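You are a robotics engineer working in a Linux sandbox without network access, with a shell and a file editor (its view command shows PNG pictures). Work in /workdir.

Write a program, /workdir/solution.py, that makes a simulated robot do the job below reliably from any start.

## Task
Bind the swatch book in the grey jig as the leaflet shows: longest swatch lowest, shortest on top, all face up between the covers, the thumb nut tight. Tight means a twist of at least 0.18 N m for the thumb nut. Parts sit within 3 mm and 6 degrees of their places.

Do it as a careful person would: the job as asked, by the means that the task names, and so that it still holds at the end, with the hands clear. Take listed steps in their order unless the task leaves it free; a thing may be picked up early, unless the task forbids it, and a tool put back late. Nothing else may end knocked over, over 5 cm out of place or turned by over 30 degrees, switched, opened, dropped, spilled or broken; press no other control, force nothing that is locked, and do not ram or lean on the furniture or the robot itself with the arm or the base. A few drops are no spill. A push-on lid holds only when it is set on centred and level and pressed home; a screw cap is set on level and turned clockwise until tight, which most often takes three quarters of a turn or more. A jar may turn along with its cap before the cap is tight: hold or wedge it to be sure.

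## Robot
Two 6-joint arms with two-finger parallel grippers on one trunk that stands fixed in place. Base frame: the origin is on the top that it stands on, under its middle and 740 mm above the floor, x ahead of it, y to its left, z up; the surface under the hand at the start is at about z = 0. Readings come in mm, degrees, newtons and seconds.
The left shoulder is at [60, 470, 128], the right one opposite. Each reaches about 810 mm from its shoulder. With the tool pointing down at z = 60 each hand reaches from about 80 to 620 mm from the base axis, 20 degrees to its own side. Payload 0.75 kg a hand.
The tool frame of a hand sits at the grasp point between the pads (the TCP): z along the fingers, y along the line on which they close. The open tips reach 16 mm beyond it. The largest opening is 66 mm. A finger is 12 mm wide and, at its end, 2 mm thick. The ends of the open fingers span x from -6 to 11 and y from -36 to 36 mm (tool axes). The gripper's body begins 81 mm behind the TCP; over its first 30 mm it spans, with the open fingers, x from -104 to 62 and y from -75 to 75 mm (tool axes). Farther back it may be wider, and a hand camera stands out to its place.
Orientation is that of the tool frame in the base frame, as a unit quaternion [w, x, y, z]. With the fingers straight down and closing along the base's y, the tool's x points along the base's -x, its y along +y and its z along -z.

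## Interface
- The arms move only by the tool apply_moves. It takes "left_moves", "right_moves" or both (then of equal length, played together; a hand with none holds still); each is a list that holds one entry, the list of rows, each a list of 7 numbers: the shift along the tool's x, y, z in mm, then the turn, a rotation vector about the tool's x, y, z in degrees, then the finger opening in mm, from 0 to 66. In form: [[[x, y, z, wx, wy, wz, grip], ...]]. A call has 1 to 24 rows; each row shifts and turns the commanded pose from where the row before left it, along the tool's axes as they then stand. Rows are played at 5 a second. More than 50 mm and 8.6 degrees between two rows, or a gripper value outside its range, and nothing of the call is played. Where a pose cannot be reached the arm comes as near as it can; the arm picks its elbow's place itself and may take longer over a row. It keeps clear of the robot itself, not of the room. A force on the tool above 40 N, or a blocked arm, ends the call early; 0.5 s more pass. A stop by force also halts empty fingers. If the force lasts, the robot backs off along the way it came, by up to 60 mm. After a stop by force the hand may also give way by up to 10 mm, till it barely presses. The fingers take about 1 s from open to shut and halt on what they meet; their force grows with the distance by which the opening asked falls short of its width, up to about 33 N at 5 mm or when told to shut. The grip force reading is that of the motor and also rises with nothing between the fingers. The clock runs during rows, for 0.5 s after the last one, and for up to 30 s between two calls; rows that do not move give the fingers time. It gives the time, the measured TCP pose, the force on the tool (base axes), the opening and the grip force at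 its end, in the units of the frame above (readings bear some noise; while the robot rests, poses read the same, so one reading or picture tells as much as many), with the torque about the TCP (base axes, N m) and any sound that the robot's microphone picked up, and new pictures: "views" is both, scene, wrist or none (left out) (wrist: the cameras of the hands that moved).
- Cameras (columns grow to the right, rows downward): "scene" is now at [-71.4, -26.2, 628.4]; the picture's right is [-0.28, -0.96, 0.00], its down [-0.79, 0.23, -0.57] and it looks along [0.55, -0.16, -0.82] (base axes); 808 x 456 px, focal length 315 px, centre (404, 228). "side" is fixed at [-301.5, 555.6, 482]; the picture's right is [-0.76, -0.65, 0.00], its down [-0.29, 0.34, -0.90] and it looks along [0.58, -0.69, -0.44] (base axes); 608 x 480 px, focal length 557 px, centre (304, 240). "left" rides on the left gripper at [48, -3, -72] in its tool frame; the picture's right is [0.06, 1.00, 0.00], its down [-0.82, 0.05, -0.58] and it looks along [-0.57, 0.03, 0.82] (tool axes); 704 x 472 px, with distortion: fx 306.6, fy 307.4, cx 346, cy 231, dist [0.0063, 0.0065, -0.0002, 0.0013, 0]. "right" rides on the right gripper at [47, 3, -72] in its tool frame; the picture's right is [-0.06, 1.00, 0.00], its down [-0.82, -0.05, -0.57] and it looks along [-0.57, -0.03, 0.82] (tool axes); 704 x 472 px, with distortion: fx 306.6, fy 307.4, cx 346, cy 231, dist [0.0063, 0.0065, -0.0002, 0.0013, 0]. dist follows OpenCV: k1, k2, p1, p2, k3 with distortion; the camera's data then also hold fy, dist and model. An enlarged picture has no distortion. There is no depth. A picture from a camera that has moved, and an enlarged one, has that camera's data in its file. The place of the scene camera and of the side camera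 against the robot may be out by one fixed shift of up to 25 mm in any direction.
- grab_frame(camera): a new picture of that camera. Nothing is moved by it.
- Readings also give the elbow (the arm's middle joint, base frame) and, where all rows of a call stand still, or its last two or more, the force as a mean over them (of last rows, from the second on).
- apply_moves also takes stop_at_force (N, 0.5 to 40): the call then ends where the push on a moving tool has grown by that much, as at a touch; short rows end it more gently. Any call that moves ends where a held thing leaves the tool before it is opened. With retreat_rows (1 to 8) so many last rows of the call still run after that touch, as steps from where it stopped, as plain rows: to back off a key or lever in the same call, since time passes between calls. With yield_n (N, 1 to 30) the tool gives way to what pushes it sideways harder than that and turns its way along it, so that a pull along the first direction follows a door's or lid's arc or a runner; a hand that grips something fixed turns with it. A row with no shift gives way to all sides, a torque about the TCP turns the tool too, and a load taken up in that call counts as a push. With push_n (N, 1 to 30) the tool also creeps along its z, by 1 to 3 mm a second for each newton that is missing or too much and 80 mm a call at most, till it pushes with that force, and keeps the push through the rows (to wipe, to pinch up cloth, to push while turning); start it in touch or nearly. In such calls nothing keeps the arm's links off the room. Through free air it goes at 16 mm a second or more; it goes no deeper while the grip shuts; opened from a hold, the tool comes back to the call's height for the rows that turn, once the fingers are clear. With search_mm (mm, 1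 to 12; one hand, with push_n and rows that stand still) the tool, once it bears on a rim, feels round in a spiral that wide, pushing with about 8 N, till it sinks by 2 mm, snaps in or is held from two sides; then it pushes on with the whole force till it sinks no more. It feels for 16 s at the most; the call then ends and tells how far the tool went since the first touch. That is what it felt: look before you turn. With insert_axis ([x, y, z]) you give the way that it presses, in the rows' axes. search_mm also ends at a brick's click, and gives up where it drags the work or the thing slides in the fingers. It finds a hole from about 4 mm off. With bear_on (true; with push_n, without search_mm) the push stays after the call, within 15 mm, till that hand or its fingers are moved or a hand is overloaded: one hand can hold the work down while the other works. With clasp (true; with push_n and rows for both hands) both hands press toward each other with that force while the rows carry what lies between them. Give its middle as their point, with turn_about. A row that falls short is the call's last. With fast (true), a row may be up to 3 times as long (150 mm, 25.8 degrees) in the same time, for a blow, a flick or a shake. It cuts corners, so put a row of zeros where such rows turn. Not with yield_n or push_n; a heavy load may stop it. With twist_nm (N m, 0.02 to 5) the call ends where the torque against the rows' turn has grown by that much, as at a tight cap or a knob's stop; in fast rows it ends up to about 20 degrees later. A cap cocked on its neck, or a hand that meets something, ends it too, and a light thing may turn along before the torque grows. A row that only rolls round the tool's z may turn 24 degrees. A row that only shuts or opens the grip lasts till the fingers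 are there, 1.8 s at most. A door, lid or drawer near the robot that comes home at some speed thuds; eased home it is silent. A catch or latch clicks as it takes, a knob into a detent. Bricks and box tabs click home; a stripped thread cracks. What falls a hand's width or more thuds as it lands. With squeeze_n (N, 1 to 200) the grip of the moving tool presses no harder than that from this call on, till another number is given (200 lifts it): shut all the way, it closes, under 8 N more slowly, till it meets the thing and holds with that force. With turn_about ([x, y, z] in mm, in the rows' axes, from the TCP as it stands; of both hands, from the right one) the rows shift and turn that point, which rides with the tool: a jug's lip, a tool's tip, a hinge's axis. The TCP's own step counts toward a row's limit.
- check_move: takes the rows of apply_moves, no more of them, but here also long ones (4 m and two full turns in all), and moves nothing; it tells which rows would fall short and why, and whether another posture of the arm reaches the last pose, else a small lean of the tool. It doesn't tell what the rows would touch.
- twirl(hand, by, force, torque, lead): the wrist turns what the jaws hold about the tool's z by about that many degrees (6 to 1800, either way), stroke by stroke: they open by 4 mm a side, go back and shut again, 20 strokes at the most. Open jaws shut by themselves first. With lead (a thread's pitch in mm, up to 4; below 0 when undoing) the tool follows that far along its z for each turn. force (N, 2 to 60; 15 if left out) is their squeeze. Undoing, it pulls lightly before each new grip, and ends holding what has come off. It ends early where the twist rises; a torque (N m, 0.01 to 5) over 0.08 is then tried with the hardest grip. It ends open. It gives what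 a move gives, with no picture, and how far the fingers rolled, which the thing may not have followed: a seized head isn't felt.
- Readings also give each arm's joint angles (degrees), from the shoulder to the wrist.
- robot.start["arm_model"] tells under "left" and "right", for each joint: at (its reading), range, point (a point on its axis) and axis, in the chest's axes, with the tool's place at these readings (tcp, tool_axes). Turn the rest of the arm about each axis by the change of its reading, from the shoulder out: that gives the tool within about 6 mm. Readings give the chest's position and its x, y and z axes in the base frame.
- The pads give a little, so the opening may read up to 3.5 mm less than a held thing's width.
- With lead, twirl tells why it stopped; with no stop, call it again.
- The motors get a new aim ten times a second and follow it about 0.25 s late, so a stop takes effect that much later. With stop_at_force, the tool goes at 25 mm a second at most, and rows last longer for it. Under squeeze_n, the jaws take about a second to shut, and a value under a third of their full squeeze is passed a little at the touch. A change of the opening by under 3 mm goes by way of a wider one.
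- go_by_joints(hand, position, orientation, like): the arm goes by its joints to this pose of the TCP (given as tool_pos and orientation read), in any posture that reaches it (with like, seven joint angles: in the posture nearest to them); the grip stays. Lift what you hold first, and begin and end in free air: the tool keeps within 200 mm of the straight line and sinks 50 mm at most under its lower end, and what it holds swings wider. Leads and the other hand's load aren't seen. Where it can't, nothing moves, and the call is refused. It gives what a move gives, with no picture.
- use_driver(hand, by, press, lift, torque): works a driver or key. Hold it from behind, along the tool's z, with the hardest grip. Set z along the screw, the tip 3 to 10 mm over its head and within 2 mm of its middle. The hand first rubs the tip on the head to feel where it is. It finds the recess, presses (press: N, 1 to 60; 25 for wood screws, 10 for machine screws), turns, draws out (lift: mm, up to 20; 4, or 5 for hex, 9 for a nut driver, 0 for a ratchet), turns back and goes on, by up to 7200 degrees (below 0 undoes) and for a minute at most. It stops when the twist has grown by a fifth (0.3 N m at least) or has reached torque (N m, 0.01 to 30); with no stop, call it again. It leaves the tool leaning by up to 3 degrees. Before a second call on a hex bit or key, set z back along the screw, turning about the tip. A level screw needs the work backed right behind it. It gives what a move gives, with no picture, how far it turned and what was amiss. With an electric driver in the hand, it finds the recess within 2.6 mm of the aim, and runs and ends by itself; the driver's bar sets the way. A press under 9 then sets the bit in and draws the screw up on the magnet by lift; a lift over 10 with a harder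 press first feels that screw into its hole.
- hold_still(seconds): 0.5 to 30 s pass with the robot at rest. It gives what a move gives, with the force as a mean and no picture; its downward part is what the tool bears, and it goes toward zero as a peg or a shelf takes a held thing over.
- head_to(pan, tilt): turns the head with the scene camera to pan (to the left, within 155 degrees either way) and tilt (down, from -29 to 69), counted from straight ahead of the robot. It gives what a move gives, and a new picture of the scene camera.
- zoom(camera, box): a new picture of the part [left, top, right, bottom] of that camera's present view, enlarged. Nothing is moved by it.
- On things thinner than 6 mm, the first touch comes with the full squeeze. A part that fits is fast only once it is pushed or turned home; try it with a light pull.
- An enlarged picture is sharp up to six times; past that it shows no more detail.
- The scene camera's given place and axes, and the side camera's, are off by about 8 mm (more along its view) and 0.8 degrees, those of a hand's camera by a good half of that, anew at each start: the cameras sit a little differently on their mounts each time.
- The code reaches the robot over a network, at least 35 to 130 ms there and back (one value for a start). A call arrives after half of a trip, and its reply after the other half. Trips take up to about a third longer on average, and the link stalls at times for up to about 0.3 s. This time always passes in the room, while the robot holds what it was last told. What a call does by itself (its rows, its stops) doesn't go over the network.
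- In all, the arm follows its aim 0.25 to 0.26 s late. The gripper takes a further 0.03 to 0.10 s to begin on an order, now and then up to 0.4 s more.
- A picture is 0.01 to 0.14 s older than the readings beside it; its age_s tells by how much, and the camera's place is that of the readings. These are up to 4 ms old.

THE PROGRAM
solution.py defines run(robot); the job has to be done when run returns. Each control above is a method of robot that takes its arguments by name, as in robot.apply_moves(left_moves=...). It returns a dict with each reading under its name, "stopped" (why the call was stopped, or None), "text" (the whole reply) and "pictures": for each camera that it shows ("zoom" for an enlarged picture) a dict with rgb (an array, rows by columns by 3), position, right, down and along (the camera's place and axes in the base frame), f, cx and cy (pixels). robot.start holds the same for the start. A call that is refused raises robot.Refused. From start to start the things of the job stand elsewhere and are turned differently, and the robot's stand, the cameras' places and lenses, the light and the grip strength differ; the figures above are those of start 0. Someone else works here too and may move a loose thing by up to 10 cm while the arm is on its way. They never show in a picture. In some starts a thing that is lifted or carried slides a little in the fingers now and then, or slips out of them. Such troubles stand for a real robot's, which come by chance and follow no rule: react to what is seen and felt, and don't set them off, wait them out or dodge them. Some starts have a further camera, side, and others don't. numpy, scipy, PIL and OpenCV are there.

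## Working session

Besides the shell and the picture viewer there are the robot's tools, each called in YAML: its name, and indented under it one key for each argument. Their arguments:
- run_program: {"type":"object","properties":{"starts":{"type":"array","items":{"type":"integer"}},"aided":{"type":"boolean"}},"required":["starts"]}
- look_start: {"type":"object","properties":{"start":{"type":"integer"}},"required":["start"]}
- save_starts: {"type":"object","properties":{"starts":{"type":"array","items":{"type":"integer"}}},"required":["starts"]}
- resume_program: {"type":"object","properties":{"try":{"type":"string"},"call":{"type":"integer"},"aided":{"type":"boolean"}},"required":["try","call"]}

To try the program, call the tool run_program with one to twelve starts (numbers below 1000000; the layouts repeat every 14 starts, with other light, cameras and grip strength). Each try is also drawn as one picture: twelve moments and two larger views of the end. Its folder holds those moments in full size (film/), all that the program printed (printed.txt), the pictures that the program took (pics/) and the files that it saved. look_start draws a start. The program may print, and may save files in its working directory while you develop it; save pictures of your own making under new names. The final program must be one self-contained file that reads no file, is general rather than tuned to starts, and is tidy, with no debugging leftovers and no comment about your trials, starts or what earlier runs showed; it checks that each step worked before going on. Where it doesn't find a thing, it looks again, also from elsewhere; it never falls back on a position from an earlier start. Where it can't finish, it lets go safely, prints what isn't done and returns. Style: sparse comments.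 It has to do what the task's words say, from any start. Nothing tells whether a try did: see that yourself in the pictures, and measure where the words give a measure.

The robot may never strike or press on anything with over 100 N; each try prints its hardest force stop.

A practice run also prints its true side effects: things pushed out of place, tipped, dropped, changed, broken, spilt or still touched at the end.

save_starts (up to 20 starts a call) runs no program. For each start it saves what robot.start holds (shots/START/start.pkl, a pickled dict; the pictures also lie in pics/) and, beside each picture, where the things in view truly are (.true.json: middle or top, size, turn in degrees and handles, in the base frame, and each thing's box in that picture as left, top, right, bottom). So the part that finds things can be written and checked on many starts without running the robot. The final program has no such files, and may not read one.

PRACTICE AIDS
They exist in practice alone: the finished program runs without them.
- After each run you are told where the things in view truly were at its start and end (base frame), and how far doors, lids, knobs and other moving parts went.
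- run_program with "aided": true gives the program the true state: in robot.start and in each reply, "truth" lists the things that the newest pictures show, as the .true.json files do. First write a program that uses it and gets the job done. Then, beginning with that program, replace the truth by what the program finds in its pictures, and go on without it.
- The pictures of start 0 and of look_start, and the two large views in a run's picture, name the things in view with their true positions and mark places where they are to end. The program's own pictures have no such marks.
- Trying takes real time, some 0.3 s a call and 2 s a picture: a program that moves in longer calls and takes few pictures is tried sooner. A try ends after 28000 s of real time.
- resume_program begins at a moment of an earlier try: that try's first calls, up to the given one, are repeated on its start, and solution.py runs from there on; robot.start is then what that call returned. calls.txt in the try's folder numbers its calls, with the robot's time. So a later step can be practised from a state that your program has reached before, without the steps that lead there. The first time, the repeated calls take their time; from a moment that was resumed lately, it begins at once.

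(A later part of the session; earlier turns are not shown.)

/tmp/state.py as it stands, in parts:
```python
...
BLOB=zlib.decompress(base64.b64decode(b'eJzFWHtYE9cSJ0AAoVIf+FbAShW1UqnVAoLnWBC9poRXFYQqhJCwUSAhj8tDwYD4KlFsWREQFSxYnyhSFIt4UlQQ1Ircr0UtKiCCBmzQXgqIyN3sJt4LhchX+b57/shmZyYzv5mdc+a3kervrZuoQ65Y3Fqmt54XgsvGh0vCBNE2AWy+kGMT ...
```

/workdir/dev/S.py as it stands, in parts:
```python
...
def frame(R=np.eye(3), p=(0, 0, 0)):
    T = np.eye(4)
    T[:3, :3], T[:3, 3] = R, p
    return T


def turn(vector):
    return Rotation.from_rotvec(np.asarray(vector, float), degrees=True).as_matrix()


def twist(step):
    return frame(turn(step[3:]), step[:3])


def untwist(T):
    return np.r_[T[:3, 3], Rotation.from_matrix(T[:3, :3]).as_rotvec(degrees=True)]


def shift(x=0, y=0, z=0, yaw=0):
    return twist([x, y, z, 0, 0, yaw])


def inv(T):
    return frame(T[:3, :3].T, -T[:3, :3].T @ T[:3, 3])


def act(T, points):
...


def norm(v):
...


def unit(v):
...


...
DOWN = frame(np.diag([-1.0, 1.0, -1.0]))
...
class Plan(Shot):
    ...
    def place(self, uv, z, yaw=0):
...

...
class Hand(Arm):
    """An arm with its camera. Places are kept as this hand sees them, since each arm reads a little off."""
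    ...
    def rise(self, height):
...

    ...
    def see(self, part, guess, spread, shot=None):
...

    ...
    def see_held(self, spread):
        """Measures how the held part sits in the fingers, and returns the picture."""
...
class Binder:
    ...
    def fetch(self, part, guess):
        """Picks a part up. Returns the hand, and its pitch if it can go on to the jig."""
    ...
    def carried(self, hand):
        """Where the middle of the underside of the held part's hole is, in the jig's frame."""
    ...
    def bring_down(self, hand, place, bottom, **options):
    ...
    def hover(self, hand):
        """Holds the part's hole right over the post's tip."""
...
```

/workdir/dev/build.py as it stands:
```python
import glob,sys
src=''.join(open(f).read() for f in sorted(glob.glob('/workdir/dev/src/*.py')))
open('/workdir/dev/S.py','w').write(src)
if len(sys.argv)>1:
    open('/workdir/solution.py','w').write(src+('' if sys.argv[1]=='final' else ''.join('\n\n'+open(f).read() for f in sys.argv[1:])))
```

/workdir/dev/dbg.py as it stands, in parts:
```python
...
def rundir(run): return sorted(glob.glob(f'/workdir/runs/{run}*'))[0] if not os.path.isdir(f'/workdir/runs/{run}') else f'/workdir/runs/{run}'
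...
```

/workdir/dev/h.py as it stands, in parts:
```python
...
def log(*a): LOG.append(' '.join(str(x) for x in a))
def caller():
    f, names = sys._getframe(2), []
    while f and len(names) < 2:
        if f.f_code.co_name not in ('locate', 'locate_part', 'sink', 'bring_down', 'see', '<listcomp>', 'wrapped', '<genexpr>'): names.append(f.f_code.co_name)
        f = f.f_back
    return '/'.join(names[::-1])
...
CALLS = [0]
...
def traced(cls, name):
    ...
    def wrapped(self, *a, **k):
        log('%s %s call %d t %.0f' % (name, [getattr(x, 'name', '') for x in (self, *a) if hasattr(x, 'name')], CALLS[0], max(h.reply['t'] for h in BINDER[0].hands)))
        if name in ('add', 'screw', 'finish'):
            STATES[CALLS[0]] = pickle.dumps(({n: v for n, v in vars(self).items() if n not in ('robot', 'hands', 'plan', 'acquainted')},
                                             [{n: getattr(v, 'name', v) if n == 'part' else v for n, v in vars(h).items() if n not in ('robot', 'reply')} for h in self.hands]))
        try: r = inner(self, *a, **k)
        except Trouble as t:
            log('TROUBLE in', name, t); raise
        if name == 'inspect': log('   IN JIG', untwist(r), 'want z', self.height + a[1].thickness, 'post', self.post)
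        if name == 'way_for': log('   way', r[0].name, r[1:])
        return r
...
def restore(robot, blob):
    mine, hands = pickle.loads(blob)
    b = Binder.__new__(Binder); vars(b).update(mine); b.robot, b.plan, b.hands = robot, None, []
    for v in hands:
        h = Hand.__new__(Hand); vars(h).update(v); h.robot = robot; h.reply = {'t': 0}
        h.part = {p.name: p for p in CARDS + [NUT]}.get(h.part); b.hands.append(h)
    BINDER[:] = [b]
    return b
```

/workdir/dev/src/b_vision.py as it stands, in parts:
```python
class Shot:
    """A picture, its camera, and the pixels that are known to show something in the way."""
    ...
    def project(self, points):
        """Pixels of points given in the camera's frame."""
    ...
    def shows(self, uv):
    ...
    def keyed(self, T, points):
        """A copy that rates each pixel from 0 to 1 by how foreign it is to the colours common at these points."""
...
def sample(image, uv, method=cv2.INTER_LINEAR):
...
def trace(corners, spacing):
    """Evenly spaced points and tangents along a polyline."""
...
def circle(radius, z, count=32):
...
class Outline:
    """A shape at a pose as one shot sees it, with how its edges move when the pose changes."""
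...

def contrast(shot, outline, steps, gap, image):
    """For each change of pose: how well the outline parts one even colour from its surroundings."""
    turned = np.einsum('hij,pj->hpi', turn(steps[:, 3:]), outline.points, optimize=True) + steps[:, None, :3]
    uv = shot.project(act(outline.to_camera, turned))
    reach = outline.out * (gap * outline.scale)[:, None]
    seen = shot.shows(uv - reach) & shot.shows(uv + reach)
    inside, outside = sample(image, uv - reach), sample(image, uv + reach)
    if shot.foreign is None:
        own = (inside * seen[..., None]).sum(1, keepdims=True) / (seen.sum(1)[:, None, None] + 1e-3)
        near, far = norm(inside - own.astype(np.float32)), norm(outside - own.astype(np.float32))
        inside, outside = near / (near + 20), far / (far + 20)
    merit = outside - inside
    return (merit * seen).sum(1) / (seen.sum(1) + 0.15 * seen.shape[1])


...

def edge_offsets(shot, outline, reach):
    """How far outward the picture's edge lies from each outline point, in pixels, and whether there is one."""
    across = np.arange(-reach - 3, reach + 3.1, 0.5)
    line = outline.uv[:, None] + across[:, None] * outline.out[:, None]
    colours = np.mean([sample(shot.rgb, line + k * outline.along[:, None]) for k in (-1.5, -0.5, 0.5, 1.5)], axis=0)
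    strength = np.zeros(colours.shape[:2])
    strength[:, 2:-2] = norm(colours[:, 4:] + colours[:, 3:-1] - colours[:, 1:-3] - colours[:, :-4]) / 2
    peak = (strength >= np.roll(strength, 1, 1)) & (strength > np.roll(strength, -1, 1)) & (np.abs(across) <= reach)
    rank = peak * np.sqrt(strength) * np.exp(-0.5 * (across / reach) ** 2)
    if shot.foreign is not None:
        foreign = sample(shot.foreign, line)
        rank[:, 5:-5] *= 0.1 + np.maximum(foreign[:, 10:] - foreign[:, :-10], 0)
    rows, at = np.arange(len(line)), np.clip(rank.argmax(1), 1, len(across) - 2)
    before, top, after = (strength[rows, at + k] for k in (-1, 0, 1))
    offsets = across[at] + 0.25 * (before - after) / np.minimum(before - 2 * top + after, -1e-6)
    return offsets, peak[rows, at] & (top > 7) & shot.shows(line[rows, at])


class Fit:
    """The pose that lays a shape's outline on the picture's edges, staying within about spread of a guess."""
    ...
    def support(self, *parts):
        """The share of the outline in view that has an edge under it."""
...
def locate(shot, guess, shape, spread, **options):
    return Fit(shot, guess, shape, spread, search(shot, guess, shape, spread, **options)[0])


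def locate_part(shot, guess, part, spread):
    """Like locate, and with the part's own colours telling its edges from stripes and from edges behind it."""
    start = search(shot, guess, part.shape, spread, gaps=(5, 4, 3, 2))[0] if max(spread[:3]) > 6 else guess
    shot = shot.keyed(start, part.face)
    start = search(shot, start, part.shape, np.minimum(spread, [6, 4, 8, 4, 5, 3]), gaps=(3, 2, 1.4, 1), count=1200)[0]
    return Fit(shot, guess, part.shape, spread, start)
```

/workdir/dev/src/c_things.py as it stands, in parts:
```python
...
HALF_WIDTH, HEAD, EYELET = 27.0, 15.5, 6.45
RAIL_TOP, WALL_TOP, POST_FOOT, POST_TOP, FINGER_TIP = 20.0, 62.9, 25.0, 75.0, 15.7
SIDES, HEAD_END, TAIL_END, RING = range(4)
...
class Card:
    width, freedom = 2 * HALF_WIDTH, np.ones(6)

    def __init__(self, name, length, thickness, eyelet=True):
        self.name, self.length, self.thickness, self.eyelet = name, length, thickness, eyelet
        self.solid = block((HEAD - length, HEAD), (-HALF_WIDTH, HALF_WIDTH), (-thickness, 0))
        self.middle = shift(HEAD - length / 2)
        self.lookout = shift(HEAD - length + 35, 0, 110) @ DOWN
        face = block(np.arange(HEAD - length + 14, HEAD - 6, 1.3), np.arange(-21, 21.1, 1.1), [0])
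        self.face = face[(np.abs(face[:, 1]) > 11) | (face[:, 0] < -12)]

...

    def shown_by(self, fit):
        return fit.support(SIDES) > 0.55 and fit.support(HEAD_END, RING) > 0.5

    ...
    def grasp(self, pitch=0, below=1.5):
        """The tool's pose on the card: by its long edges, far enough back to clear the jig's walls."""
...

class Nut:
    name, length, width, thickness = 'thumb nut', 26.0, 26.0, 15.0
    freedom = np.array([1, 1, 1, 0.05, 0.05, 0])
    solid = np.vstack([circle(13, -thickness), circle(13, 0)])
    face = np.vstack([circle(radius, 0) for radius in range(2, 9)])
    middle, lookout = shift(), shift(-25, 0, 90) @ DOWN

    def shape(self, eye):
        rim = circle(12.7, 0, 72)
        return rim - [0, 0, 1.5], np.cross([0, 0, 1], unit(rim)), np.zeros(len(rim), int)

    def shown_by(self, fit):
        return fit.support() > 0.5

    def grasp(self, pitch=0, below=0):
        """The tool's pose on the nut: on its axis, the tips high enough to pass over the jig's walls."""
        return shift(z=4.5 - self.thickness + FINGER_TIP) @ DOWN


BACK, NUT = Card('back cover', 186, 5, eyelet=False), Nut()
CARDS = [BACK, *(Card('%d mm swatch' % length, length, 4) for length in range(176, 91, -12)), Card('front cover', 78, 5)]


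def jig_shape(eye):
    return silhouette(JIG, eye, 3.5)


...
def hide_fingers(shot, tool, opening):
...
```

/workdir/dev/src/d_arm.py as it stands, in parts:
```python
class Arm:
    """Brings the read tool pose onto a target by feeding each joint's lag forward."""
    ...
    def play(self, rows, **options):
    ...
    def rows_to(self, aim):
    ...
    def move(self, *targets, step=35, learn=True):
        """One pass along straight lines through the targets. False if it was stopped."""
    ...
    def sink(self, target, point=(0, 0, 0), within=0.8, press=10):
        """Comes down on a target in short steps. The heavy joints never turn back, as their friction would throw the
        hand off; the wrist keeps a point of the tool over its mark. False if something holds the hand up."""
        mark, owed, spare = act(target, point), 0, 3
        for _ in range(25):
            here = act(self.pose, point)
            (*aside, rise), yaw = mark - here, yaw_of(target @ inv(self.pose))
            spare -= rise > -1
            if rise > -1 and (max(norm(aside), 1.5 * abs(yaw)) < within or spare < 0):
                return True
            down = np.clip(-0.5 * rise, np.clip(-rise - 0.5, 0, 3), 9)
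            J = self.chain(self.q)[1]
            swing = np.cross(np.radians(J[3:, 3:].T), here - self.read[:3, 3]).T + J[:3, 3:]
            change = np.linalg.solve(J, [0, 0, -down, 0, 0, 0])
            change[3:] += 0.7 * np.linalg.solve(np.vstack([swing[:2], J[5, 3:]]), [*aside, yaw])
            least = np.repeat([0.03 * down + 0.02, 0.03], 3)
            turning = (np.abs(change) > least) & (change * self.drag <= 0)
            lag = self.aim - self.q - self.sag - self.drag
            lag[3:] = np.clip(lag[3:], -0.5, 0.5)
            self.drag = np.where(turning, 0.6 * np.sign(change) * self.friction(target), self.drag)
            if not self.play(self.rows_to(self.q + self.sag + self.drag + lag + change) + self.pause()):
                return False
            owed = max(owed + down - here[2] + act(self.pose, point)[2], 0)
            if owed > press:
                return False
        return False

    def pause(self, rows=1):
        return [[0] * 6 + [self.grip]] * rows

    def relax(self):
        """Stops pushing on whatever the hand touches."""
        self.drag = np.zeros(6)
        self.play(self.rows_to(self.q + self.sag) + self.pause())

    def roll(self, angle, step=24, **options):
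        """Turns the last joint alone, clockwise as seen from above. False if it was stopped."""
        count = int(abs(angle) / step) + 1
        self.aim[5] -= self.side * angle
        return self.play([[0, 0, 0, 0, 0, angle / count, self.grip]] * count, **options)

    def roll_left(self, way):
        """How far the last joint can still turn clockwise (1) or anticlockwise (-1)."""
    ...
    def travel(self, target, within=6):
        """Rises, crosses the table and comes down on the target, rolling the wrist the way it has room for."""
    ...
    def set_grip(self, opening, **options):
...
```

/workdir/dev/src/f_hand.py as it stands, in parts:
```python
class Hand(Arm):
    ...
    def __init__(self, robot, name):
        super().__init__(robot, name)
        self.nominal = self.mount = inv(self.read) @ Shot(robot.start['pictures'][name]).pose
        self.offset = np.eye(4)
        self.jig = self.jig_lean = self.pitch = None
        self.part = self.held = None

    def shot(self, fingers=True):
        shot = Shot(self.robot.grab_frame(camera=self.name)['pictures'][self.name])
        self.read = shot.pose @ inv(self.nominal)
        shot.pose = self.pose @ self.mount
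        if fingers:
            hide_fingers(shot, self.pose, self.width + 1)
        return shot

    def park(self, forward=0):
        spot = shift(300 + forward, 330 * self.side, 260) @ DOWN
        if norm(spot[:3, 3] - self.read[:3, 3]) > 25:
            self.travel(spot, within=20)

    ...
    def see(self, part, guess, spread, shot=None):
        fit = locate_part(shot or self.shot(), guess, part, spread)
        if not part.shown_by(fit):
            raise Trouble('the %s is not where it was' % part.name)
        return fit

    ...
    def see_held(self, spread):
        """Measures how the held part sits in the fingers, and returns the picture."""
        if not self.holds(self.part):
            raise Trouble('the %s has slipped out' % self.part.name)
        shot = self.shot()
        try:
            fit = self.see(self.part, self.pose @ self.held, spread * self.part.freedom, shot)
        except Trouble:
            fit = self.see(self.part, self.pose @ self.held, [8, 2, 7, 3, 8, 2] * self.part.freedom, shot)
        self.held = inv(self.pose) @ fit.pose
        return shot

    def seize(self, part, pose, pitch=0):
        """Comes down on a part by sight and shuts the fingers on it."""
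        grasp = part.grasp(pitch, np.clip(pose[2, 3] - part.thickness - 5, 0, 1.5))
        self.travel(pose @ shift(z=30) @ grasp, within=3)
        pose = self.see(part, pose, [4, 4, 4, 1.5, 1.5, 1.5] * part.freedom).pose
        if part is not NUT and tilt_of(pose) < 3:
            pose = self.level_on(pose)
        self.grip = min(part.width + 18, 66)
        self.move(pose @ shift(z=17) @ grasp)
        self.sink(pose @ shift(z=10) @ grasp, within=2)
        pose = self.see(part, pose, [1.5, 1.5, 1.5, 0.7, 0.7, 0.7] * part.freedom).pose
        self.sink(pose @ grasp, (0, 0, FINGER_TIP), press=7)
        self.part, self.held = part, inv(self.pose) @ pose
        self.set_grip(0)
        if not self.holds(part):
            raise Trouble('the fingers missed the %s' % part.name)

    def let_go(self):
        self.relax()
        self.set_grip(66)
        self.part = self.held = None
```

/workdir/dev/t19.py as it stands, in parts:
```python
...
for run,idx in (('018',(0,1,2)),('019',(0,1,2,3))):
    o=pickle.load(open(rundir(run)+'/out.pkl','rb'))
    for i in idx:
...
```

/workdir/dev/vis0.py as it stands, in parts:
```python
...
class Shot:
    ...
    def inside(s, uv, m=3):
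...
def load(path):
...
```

View /workdir/pics/m.png

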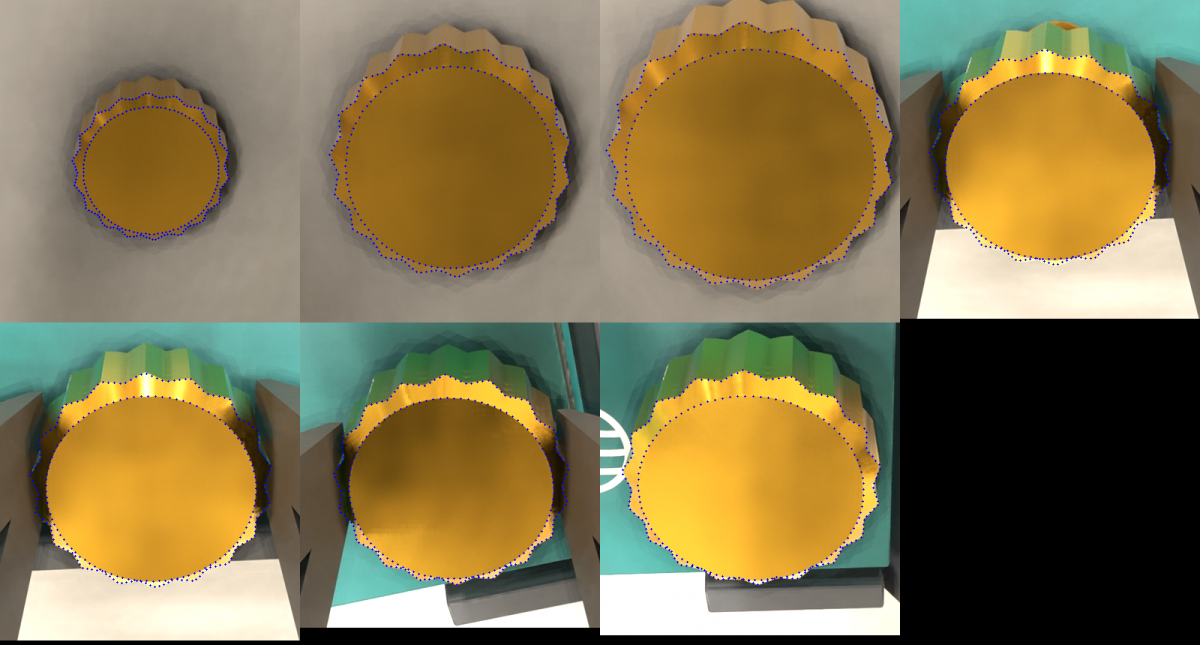

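```bash
cd /workdir/dev; python3 - <<'E'
p='src/b_vision.py'; s=open(p).read()
a=s.index("def contrast("); b=s.index("def edge_offsets")
s=s[:a]+'''def contrast(inside, outside, seen):
    """How well an outline parts one even colour from its surroundings."""
    if inside.ndim == 2:
        return outside - inside
    own = ((inside * seen[..., None]).sum(1, keepdims=True) / (seen.sum(1)[:, None, None] + 1e-3)).astype(np.float32)
    near, far = norm(inside - own), norm(outside - own)
    return far / (far + 20) - near / (near + 20)


def crispness(inside, outside, seen):
    """How sharply the colour changes across an outline. Brightness counts little, so shadows do not."""
    change = norm((inside - outside) @ np.float32([[0.35, 1, 0], [0.35, -1, 1], [0.35, 0, -1]]))
    return change / (change + 25)


def search(shot, T, shape, spread, gaps=(5, 4, 3, 2, 1.4, 1), count=2500, rate=contrast):
    """Evolves poses round T toward the best rated one, comparing the picture at ever smaller gaps from the outline."""
    rng, spread = np.random.default_rng(0), np.array(spread, float) + 1e-3
    outline = Outline(shot, T, shape)
    rows = outline.slopes[outline.seen] / outline.scale[outline.seen, None]
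    if len(rows) < 10:
        return T
    steps = rng.normal(size=(2 * count, 6)) * spread
    for gap in gaps:
        image = cv2.GaussianBlur(shot.rgb if shot.foreign is None else shot.foreign, (0, 0),
                                 0.35 * gap * np.median(outline.scale[outline.seen]))
        turned = np.einsum('hij,pj->hpi', turn(steps[:, 3:]), outline.points, optimize=True) + steps[:, None, :3]
        uv, reach = shot.project(act(outline.to_camera, turned)), outline.out * (gap * outline.scale)[:, None]
        seen = shot.shows(uv - reach) & shot.shows(uv + reach)
        rating = rate(sample(image, uv - reach), sample(image, uv + reach), seen)
        merit = (rating * seen).sum(1) / (seen.sum(1) + 0.15 * seen.shape[1])
        best = steps[np.argsort(0.004 * ((steps / spread) ** 2).sum(1) - merit)[:50]]
        scatter = np.linalg.inv(rows.T @ rows / len(rows) / (0.25 * gap) ** 2 + np.diag(4 / spread ** 2))
        steps = np.vstack([best, best[rng.integers(50, size=count)] + rng.multivariate_normal([0] * 6, scatter, count)])
    return T @ twist(best[0])


'''+s[b:]
s=s.replace("search(shot, guess, shape, spread, **options)[0])","search(shot, guess, shape, spread, **options))")
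s=s[:s.index("\n\ndef locate_part")]
open(p,'w').write(s)

p='src/c_things.py'; s=open(p).read()
s=s.replace("    width, freedom = 2 * HALF_WIDTH, np.ones(6)\n","    width, close_up = 2 * HALF_WIDTH, False\n")
s=s.replace("""    def shown_by(self, fit):
        return fit.support(SIDES)""",'''    def find(self, shot, guess, spread):
        """The card's own colours tell its edges from its stripes and from edges behind it."""
        start = search(shot, guess, self.shape, spread, gaps=(5, 4, 3, 2)) if max(spread[:3]) > 6 else guess
        shot = shot.keyed(start, self.face)
        start = search(shot, start, self.shape, np.minimum(spread, [6, 4, 8, 4, 5, 3]), gaps=(3, 2, 1.4, 1), count=1200)
        return Fit(shot, guess, self.shape, spread, start)

    def shown_by(self, fit):
        return fit.support(SIDES)''')
a=s.index("class Nut:"); b=s.index("    def grasp(self, pitch=0, below=0)")
s=s[:a]+'''class Nut:
    name, length, width, thickness, close_up = 'thumb nut', 26.0, 26.0, 15.0, True
    solid = np.vstack([circle(13.5, -thickness), circle(13.5, 0)])
    middle, lookout = shift(), shift(-25, 0, 90) @ DOWN

    def rim(self, eye, radius=13, z=-1.5):
        return circle(radius, z, 80), np.cross([0, 0, 1], circle(1, 0, 80)), np.zeros(80, int)

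    def shape(self, eye):
        """The flat top, and round it the foot of the chamfer with its 18 flutes."""
        corners = circle(1, 0, 36) * np.tile([13.5, 12.55], 18)[:, None] - [0, 0, 1.5]
        flutes = *trace(np.vstack([corners, corners[:1]]), 0.8),
        return tuple(map(np.concatenate, zip(self.rim(eye, 11.5, 0), (*flutes, np.ones(len(flutes[0]), int)))))

    def find(self, shot, guess, spread):
        start = search(shot, guess, self.rim, [*spread[:3], 0, 0, 0], gaps=(4, 3, 2, 1.4)) if spread[1] > 3 else guess
        spread = [*np.clip(spread[:3], [1, 0.7, 2], [3, 2, 6]), 0, 0, 7]
        start = search(shot, start, self.shape, spread, gaps=(0.8, 0.5, 0.3, 0.2), rate=crispness)
        fit = Fit(shot, start, self.shape, [0.3, 0.3, 1, 0, 0, 2])
        fit.pose = frame(guess[:3, :3], fit.pose[:3, 3])
        return fit

    def shown_by(self, fit):
        return fit.support(1) > 0.55

'''+s[b:]
s=s.replace("""        flutes = *trace(np.vstack([corners, corners[:1]]), 0.8),
        return tuple(map(np.concatenate, zip(self.rim(eye, 11.5, 0), (*flutes, np.ones(len(flutes[0]), int)))))""","""        points, tangents = trace(np.vstack([corners, corners[:1]]), 0.8)
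        return tuple(map(np.concatenate, zip(self.rim(eye, 11.5, 0), (points, tangents, [1] * len(points)))))""")
open(p,'w').write(s)

p='src/f_hand.py'; s=open(p).read()
a=s.index("    def shot("); b=s.index("    def park(")
s=s[:a]+'''    def shot(self, fingers=True, box=None):
        if box is None:
            shot = Shot(self.robot.grab_frame(camera=self.name)['pictures'][self.name])
        else:
            shot = Shot(self.robot.zoom(camera=self.name, box=[int(v) for v in box])['pictures']['zoom'])
        self.read = shot.pose @ inv(self.nominal)
        shot.pose = self.pose @ self.mount
        if fingers:
            hide_fingers(shot, self.pose, self.width + 1)
        return shot

    def close_up(self, place, reach):
        """An enlarged picture of all that lies within reach of a place."""
        centre = act(inv(self.pose @ self.mount), place)
        half = np.clip(reach * self.lens.f[0] / centre[2], 40, 150) * np.array([1.5, 1])
        middle = np.clip(self.lens.project(centre), half, self.lens.rgb.shape[1::-1] - half)
        return self.shot(box=np.r_[middle - half, middle + half])

'''+s[b:]
s=s.replace("""        self.nominal = self.mount = inv(self.read) @ Shot(robot.start['pictures'][name]).pose
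""","""        self.lens = Shot(robot.start['pictures'][name])
        self.nominal = self.mount = inv(self.read) @ self.lens.pose
""")
s=s.replace("""        fit = locate_part(shot or self.shot(), guess, part, spread)
""","""        shot = self.close_up(guess[:3, 3], 25 + 2 * spread[0]) if part.close_up else shot or self.shot()
        fit = part.find(shot, guess, spread)
""")
s=s.replace(" * self.part.freedom","").replace(" * part.freedom","")
s=s.replace("""    def let_go(self):
        self.relax()
""","""    def let_go(self):
""")
open(p,'w').write(s)

p='src/d_arm.py'; s=open(p).read()
a=s.index("    def relax("); b=s.index("    def roll(")
s=s[:a]+s[b:]
s=s.replace("""            if owed > press:
                return False
        return False
""","""            if owed > press:
                break
        self.play(self.rows_to(self.q + self.sag + self.drag) + self.pause())
        return False
""")
open(p,'w').write(s)
p='src/g_job.py'; s=open(p).read()
s=s.replace(" * part.freedom","")
open(p,'w').write(s)
p='h.py'; s=open(p).read()
s=s.replace("'locate_part', ","'find', ").replace("if n not in ('robot', 'reply')}","if n not in ('robot', 'reply', 'lens')}")
s=s.replace("h.reply = {'t': 0}","h.reply = {'t': 0}; h.lens = Shot(dict(rgb=np.zeros((472, 704, 3)), f=306.6, cx=346, cy=231, right=[1, 0, 0], down=[0, 1, 0], along=[0, 0, 1], position=[0, 0, 0]))")
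open(p,'w').write(s)
E
python3 build.py; cat > t20.py <<'E'
from dbg import *
rng=np.random.default_rng(1)
for run,idx in (('018',(0,1,2)),('019',(0,1,2,3))):
    o=pickle.load(open(rundir(run)+'/out.pkl','rb'))
    for i in idx:
        tag,z,read,pose,mount,nominal,w,c=o[i]; sh=Shot(z); sh.pose=pose@mount
        hide_fingers(sh,pose,w+1)
        for sp in ([1,.5,1],[4,4,4]):
            t=time.time(); fs=[NUT.find(sh,c@shift(*rng.normal(size=3)*sp*.7),sp) for k in range(4)]
            print(run,tag,[f.pose[:3,3].round(1).tolist() for f in fs],[round(float(f.support(1)),2) for f in fs],round(float(fs[0].support(0)),2),'%.1fs'%((time.time()-t)/4))
E
python3 t20.py
```

```text
018 lookout [[467.6, -335.5, 17.8], [467.6, -335.5, 17.9], [467.6, -335.5, 17.8], [467.6, -335.5, 17.8]] [0.94, 0.93, 0.94, 0.95] 0.7 1.0s
018 lookout [[467.6, -335.5, 17.8], [467.6, -335.5, 17.9], [467.6, -335.5, 17.8], [467.6, -335.5, 17.8]] [0.94, 0.94, 0.94, 0.95] 0.7 1.4s
018 30 [[468.1, -334.0, 16.6], [468.1, -334.0, 16.6], [468.1, -334.0, 16.6], [468.1, -334.0, 16.6]] [0.71, 0.71, 0.72, 0.71] 0.75 0.8s
018 30 [[468.1, -334.0, 16.6], [468.1, -334.0, 16.6], [468.1, -334.0, 16.6], [468.1, -334.0, 16.6]] [0.72, 0.71, 0.71, 0.72] 0.75 1.7s
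018 12 [[467.7, -333.5, 16.5], [467.7, -333.5, 16.5], [467.7, -333.5, 16.5], [467.7, -333.5, 16.5]] [0.53, 0.52, 0.52, 0.54] 0.61 0.8s
018 12 [[467.7, -333.5, 16.5], [467.7, -333.5, 16.5], [467.7, -333.5, 16.5], [467.7, -333.5, 16.5]] [0.52, 0.53, 0.52, 0.53] 0.62 1.4s
019 hover [[371.9, -44.3, 93.1], [371.9, -44.3, 93.1], [371.9, -44.3, 93.1], [371.9, -44.3, 93.1]] [0.71, 0.71, 0.71, 0.71] 0.85 0.7s
019 hover [[371.9, -44.3, 93.1], [371.9, -44.3, 93.1], [371.9, -44.3, 93.1], [371.9, -44.3, 93.1]] [0.71, 0.71, 0.71, 0.71] 0.85 1.4s
019 down [[372.8, -43.8, 85.7], [372.8, -43.8, 85.8], [372.8, -43.8, 85.7], [372.8, -43.8, 85.7]] [0.83, 0.85, 0.83, 0.85] 0.99 0.8s
019 down [[372.8, -43.8, 85.7], [372.8, -43.8, 85.7], [372.8, -43.8, 85.7], [372.8, -43.8, 85.7]] [0.85, 0.85, 0.85, 0.83] 0.99 1.4s
019 twirled [[371.7, -45.5, 85.8], [371.7, -45.5, 85.8], [371.7, -45.5, 85.8], [371.7, -45.5, 85.8]] [0.99, 0.99, 0.99, 0.99] 0.97 0.8s
019 twirled [[371.7, -45.5, 85.8], [371.7, -45.5, 85.8], [371.7, -45.5, 85.8], [371.7, -45.5, 85.8]] [0.99, 0.99, 0.99, 0.99] 0.96 1.3s
019 twirled [[372.5, -44.0, 85.1], [372.5, -44.0, 85.1], [372.5, -44.0, 85.1], [372.5, -44.0, 85.1]] [0.81, 0.81, 0.81, 0.81] 0.82 0.7s
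019 twirled [[372.5, -44.0, 85.1], [372.5, -44.0, 85.1], [372.5, -44.0, 85.1], [372.5, -44.0, 85.1]] [0.81, 0.81, 0.8, 0.81] 0.82 1.5s
```

```bash
cd /workdir/dev; sed -i 's/return fit.support(1) > 0.55/return fit.support(1) > 0.45/' src/c_things.py; cat > e7.py <<'E'
def experiment(robot):
    b = restore(robot, BLOB); h = b.hands[1]; out = []
    def state(tag):
        r = robot.grab_frame(camera=h.name); t = {x['name']: x for x in r['truth']}
        log('  ', tag, 'tool', untwist(inv(h.jig) @ h.pose @ DOWN), 'F', h.reply['right_wrist_force'], 'Mz', h.reply['right_moment'][2], 'w', h.width,
            [(*map(int, t[k]['centre']), int(t[k]['yaw']), t[k]['tilt']) for k in ('thumb nut', 'front cover', 'back cover') if k in t])
    h, _ = b.fetch(NUT, shift(466, -336, 15) @ inv(h.offset))
    b.hover(h)
    b.bring_down(h, b.post, POST_TOP - 7, within=3, press=5)
    h.see_held([1, 0.5, 2.5, 1, 4, 1]); log('carried', b.carried(h), 'held', untwist(h.held)); state('on')
    if b.carried(h)[2] > 72: return
    nut = h.pose @ h.held
    for k in range(10):
        ok = h.roll(h.roll_left(1), step=14, twist_nm=0.1); state('turned %d call %d' % (k, CALLS[0]))
        if not ok: break
        h.set_grip(44)
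        log('   nut', untwist(inv(h.jig) @ h.see(NUT, nut, [2, 2, 3]).pose)[:3])
        h.roll(-h.roll_left(-1))
        nut = h.see(NUT, nut, [2, 2, 3]).pose
        log('   nut', untwist(inv(h.jig) @ nut)[:3])
        h.set_grip(0); state('shut')
    if not ok:
        for k in range(14):
            if h.roll_left(1) < 5: break
            ok = h.roll(4, step=2); state('more %d' % k)
            if abs(h.reply['right_moment'][2]) > 0.45: break
    h.let_go(); state('end'); h.rise(130); state('end')
E
python3 mk.py 017_start4 564 e7.py
```

```text
(no output)
```

resume_program:
  try: "017_start4"
  call: 564
  aided: true

```text
start 4: the program ran to its end; ended at 807 s after 33 calls; force stops 0; side effects: swatch nut is still touched; picture: runs/021_start4/film.png
truly, at the start (base frame, mm): back cover middle [409.0, 121.0, 43.0], turned 4.0 degrees; grey swatch middle [244.0, -279.0, 18.0], turned -93.0 degrees; blue swatch middle [206.0, 235.0, 18.0], turned -67.0 degrees; green swatch middle [276.0, 80.0, 18.0], turned -67.0 degrees; yellow swatch middle [255.0, -450.0, 18.0], turned -93.0 degrees; orange swatch middle [190.0, 320.0, 18.0], turned -67.0 degrees; pink swatch middle [278.0, -195.0, 18.0], turned -93.0 degrees; purple swatch middle [276.0, -365.0, 18.0], turned -93.0 degrees; white swatch middle [271.0, 170.0, 18.0], turned -67.0 degrees; front cover middle [453.0, -240.0, 19.0], turned -170.0 degrees; thumb nut middle [468.0, -334.0, 8.0], turned -98.0 degrees; card rest middle [409.0, 121.0, 8.0], turned 4.0 degrees; card rest middle [242.0, -321.0, 8.0], turned -93.0 degrees; card rest middle [222.0, 196.0, 8.0], turned -67.0 degrees; card rest middle [453.0, -240.0, 8.0], turned -170.0 degrees; leaflet middle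 [640.0, 11.0, 133.0], turned -89.0 degrees
truly, at the end (base frame, mm): back cover middle [297.0, -49.0, 47.0], turned -90.0 degrees; grey swatch middle [302.0, -51.0, 27.0], turned -89.0 degrees; blue swatch middle [309.0, -50.0, 31.0], turned -90.0 degrees; green swatch middle [314.0, -50.0, 35.0], turned -90.0 degrees; yellow swatch middle [321.0, -49.0, 39.0], turned -90.0 degrees; orange swatch middle [326.0, -50.0, 43.0], turned -90.0 degrees; pink swatch middle [332.0, -48.0, 48.0], turned -92.0 degrees; purple swatch middle [338.0, -49.0, 52.0], turned -91.0 degrees; white swatch middle [345.0, -49.0, 56.0], turned -91.0 degrees; front cover middle [351.0, -49.0, 61.0], turned -90.0 degrees; thumb nut middle [377.0, -49.0, 82.0], turned -30.0 degrees; card rest middle [409.0, 121.0, 8.0], turned 4.0 degrees; card rest middle [451.0, -241.0, 8.0], turned -170.0 degrees; leaflet middle [640.0, 11.0, 133.0], turned -89.0 degrees; rolled sock middle [322.0, 485.0, 22.0], turned -23.0 degrees; rolled sock middle [250.0, 485.0, 22.0], turned -90.0 degrees
```

```bash
cd /workdir/dev; grep -v "#.*experiment thumb" ../runs/021_start4/log.txt | cut -c1-200
```

```text
way_for ['thumb nut'] call 0 t 0
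   way right (0, True)
  #0 experiment/fetch thumb nut [ 467.9 -335.4   17.4    0.     0.   -70.3] d [-0.1 -0.   0.2  0.  -0.  -0.3] sup [0.69, 0.95]
seize ['right', 'thumb nut'] call 2 t 768
  #1 fetch/seize thumb nut [ 468.1 -334.1   16.3   -0.    -0.   -70.2] d [-0.1  0.   0.3  0.  -0.  -0. ] sup [0.78, 0.94]
    sink fetch/seize True -0.5,0.3,6.5 -0.4,-0.0,3.4 0.4,-0.7,0.8 rot [-0.1 -0.2  0.2] F [0.1, -0.6, 1.1] elbow 99
  #2 fetch/seize thumb nut [ 467.9 -333.5   16.5   -0.    -0.   -70.2] d [-0.   0.   0.   0.  -0.  -0.1] sup [0.97, 0.86]
    sink fetch/seize True 0.8,-2.2,10.8 1.1,-0.2,5.1 -0.5,1.1,1.3 -1.2,0.4,-0.8 -0.6,-0.1,-1.0 rot [ 0.1  0.4 -0.1] F [-3.1, -1.1, 1.1] elbow 100
sight ['right'] call 14 t 786
  #3 line_up/see_held thumb nut [325.  -44.1  90.    0.2  -0.1  -2.5] d [ 0.   0.  -0.1  0.  -0.   0. ] sup [0.9, 0.89]
  #4 sight/fit_jig jig_shape [372.9 -45.3   0.7  -0.   -0.   -1.9] d [ 0.7  0.9 -0.  -0.  -0.  -0. ] sup [1.0, 1.0]
  #5 sight/see_post tip_shape [372.3 -44.8  75.7  -0.   -0.   -1.9] d [-0.3  0.4 -0.  -0.   0.   0. ] sup [0.81]
  #6 hover/see_held thumb nut [370.  -44.1 108.2   0.1   0.1  -2.3] d [ 0.   0.  -0.   0.  -0.   0.2] sup [1.0, 0.82]
    sink experiment/hover True -2.3,0.8,13.5 0.2,0.1,8.0 0.2,0.7,5.1 -0.1,-0.7,-0.7 -0.7,-1.8,-3.0 0.2,-1.1,-3.0 0.6,-0.5,-2.9 rot [-0.4 -0.4 -0.4] F [-3.6, -3.6, -0.3] elbow 61
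    sink run/experiment False 0.6,-0.5,8.1 0.5,1.2,8.1 1.0,1.6,7.9 1.4,1.3,7.9 rot [-0.  -0.2 -0. ] F [-3.0, -3.2, 2.5] elbow 61
  #7 experiment/see_held thumb nut [374.4 -42.7  91.4   0.   -0.2  -2.4] d [ 0.  0. -0.  0. -0. -0.] sup [0.98, 0.87]
carried [ 1.4  2.6 75.7] held [  1.9  -0.    4.3   0.2 179.8  -0.4]
   on tool [ 3.3  2.7 95.  -0.2  0.  -0.1] F [-3.0, -3.2, 2.5] Mz -0.05 w 24.6 [(377, -49, 82, -30, 1), (351, -49, 61, -90, 0), (297, -49, 47, -90, 0)]
END real 54 calls 33
```

```bash
cd /workdir/dev; cat > e8.py <<'E'
import pickle
def run(robot):
    out=[]
    h=Hand(robot,'right'); h.park(); Hand(robot,'left').park()
    def rec(tag):
        r=h.reply; out.append((tag,r['t'],np.array(r['right_joint angles'])[Arm.JOINTS],h.q.copy(),h.read.copy(),r.get('right_mean force',r['right_wrist_force']),r['right_moment'],h.aim.copy()))
    T=shift(372,-44,110)@DOWN
    h.travel(shift(z=30)@T); h.move(T); rec('start')
    def step(dq,tag,n,still=3):
        for i in range(n):
            h.play(h.rows_to(h.aim+dq)+h.pause(still)); rec(tag)
    e=np.eye(6)
    step(0*e[0],'wait',4)
    step(1e-4*e[4],'tiny',8)
    step(0.04*e[4],'pitch+',16)
    step(-0.04*e[4],'pitch-',16)
    step(0.06*e[3],'yaw+',12)
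    step(-0.06*e[3],'yaw-',12)
    step(0.1*e[2],'elb+',16)
    step(-0.1*e[2],'elb-',16)
    step(0.15*e[1],'sh+',14)
    step(-0.15*e[1],'sh-',14)
    pickle.dump(out,open('out.pkl','wb'))
E
python3 build.py e8.py; cat > t21.py <<'E'
from dbg import *
o=pickle.load(open(rundir(sys.argv[1])+'/out.pkl','rb'))
np.set_printoptions(suppress=True,linewidth=220,formatter={'float':lambda v:f'{v:5.2f}'})
u=unit(np.array([312.,426,0])); B=np.array([u,[-u[1],u[0],0],[0,0,1]])
for tag,t,qr,q,T,F,M,aim in o:
    if tag.startswith('start'): q0,T0,a0=qr,T,aim; print(tag,qr)
    print(f'{tag[:6]:6s}',f'{(aim-a0)[np.abs(aim-a0).argmax()]:5.2f}',' '.join('%4.1f'%v for v in (qr-q0)[:5]),'|',' '.join('%4.1f'%v for v in B@(T[:3,3]-T0[:3,3])),'|',' '.join('%4.1f'%v for v in B@F))
E
```

```text
(no output)
```

run_program:
  starts: [4]
  aided: true

```text
start 4: the program ran to its end; ended at 192 s after 132 calls; force stops 0; side effects: none; picture: runs/022_start4/film.png
truly, at the start (base frame, mm): back cover middle [409.0, 121.0, 43.0], turned 4.0 degrees; grey swatch middle [244.0, -279.0, 18.0], turned -93.0 degrees; blue swatch middle [206.0, 235.0, 18.0], turned -67.0 degrees; green swatch middle [276.0, 80.0, 18.0], turned -67.0 degrees; yellow swatch middle [255.0, -450.0, 18.0], turned -93.0 degrees; orange swatch middle [190.0, 320.0, 18.0], turned -67.0 degrees; pink swatch middle [278.0, -195.0, 18.0], turned -93.0 degrees; purple swatch middle [276.0, -365.0, 18.0], turned -93.0 degrees; white swatch middle [271.0, 170.0, 18.0], turned -67.0 degrees; front cover middle [453.0, -240.0, 19.0], turned -170.0 degrees; thumb nut middle [468.0, -334.0, 8.0], turned -98.0 degrees; card rest middle [409.0, 121.0, 8.0], turned 4.0 degrees; card rest middle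 [242.0, -321.0, 8.0], turned -93.0 degrees; card rest middle [222.0, 196.0, 8.0], turned -67.0 degrees; card rest middle [453.0, -240.0, 8.0], turned -170.0 degrees; leaflet middle [640.0, 11.0, 133.0], turned -89.0 degrees
truly, at the end (base frame, mm): back cover middle [409.0, 121.0, 43.0], turned 4.0 degrees; grey swatch middle [244.0, -279.0, 18.0], turned -93.0 degrees; blue swatch middle [206.0, 235.0, 18.0], turned -67.0 degrees; green swatch middle [276.0, 80.0, 18.0], turned -67.0 degrees; yellow swatch middle [255.0, -450.0, 18.0], turned -93.0 degrees; orange swatch middle [190.0, 320.0, 18.0], turned -67.0 degrees; pink swatch middle [278.0, -195.0, 18.0], turned -93.0 degrees; purple swatch middle [276.0, -365.0, 18.0], turned -93.0 degrees; white swatch middle [271.0, 170.0, 18.0], turned -67.0 degrees; front cover middle [453.0, -240.0, 19.0], turned -170.0 degrees; thumb nut middle [468.0, -334.0, 8.0], turned -98.0 degrees; card rest middle [409.0, 121.0, 8.0], turned 4.0 degrees; card rest middle [453.0, -240.0, 8.0], turned -170.0 degrees; leaflet middle [640.0, 11.0, 133.0], turned -89.0 degrees; rolled sock middle [322.0, 485.0, 22.0], turned -23.0 degrees; rolled sock middle [250.0, 485.0, 22.0], turned -90.0 degrees
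```

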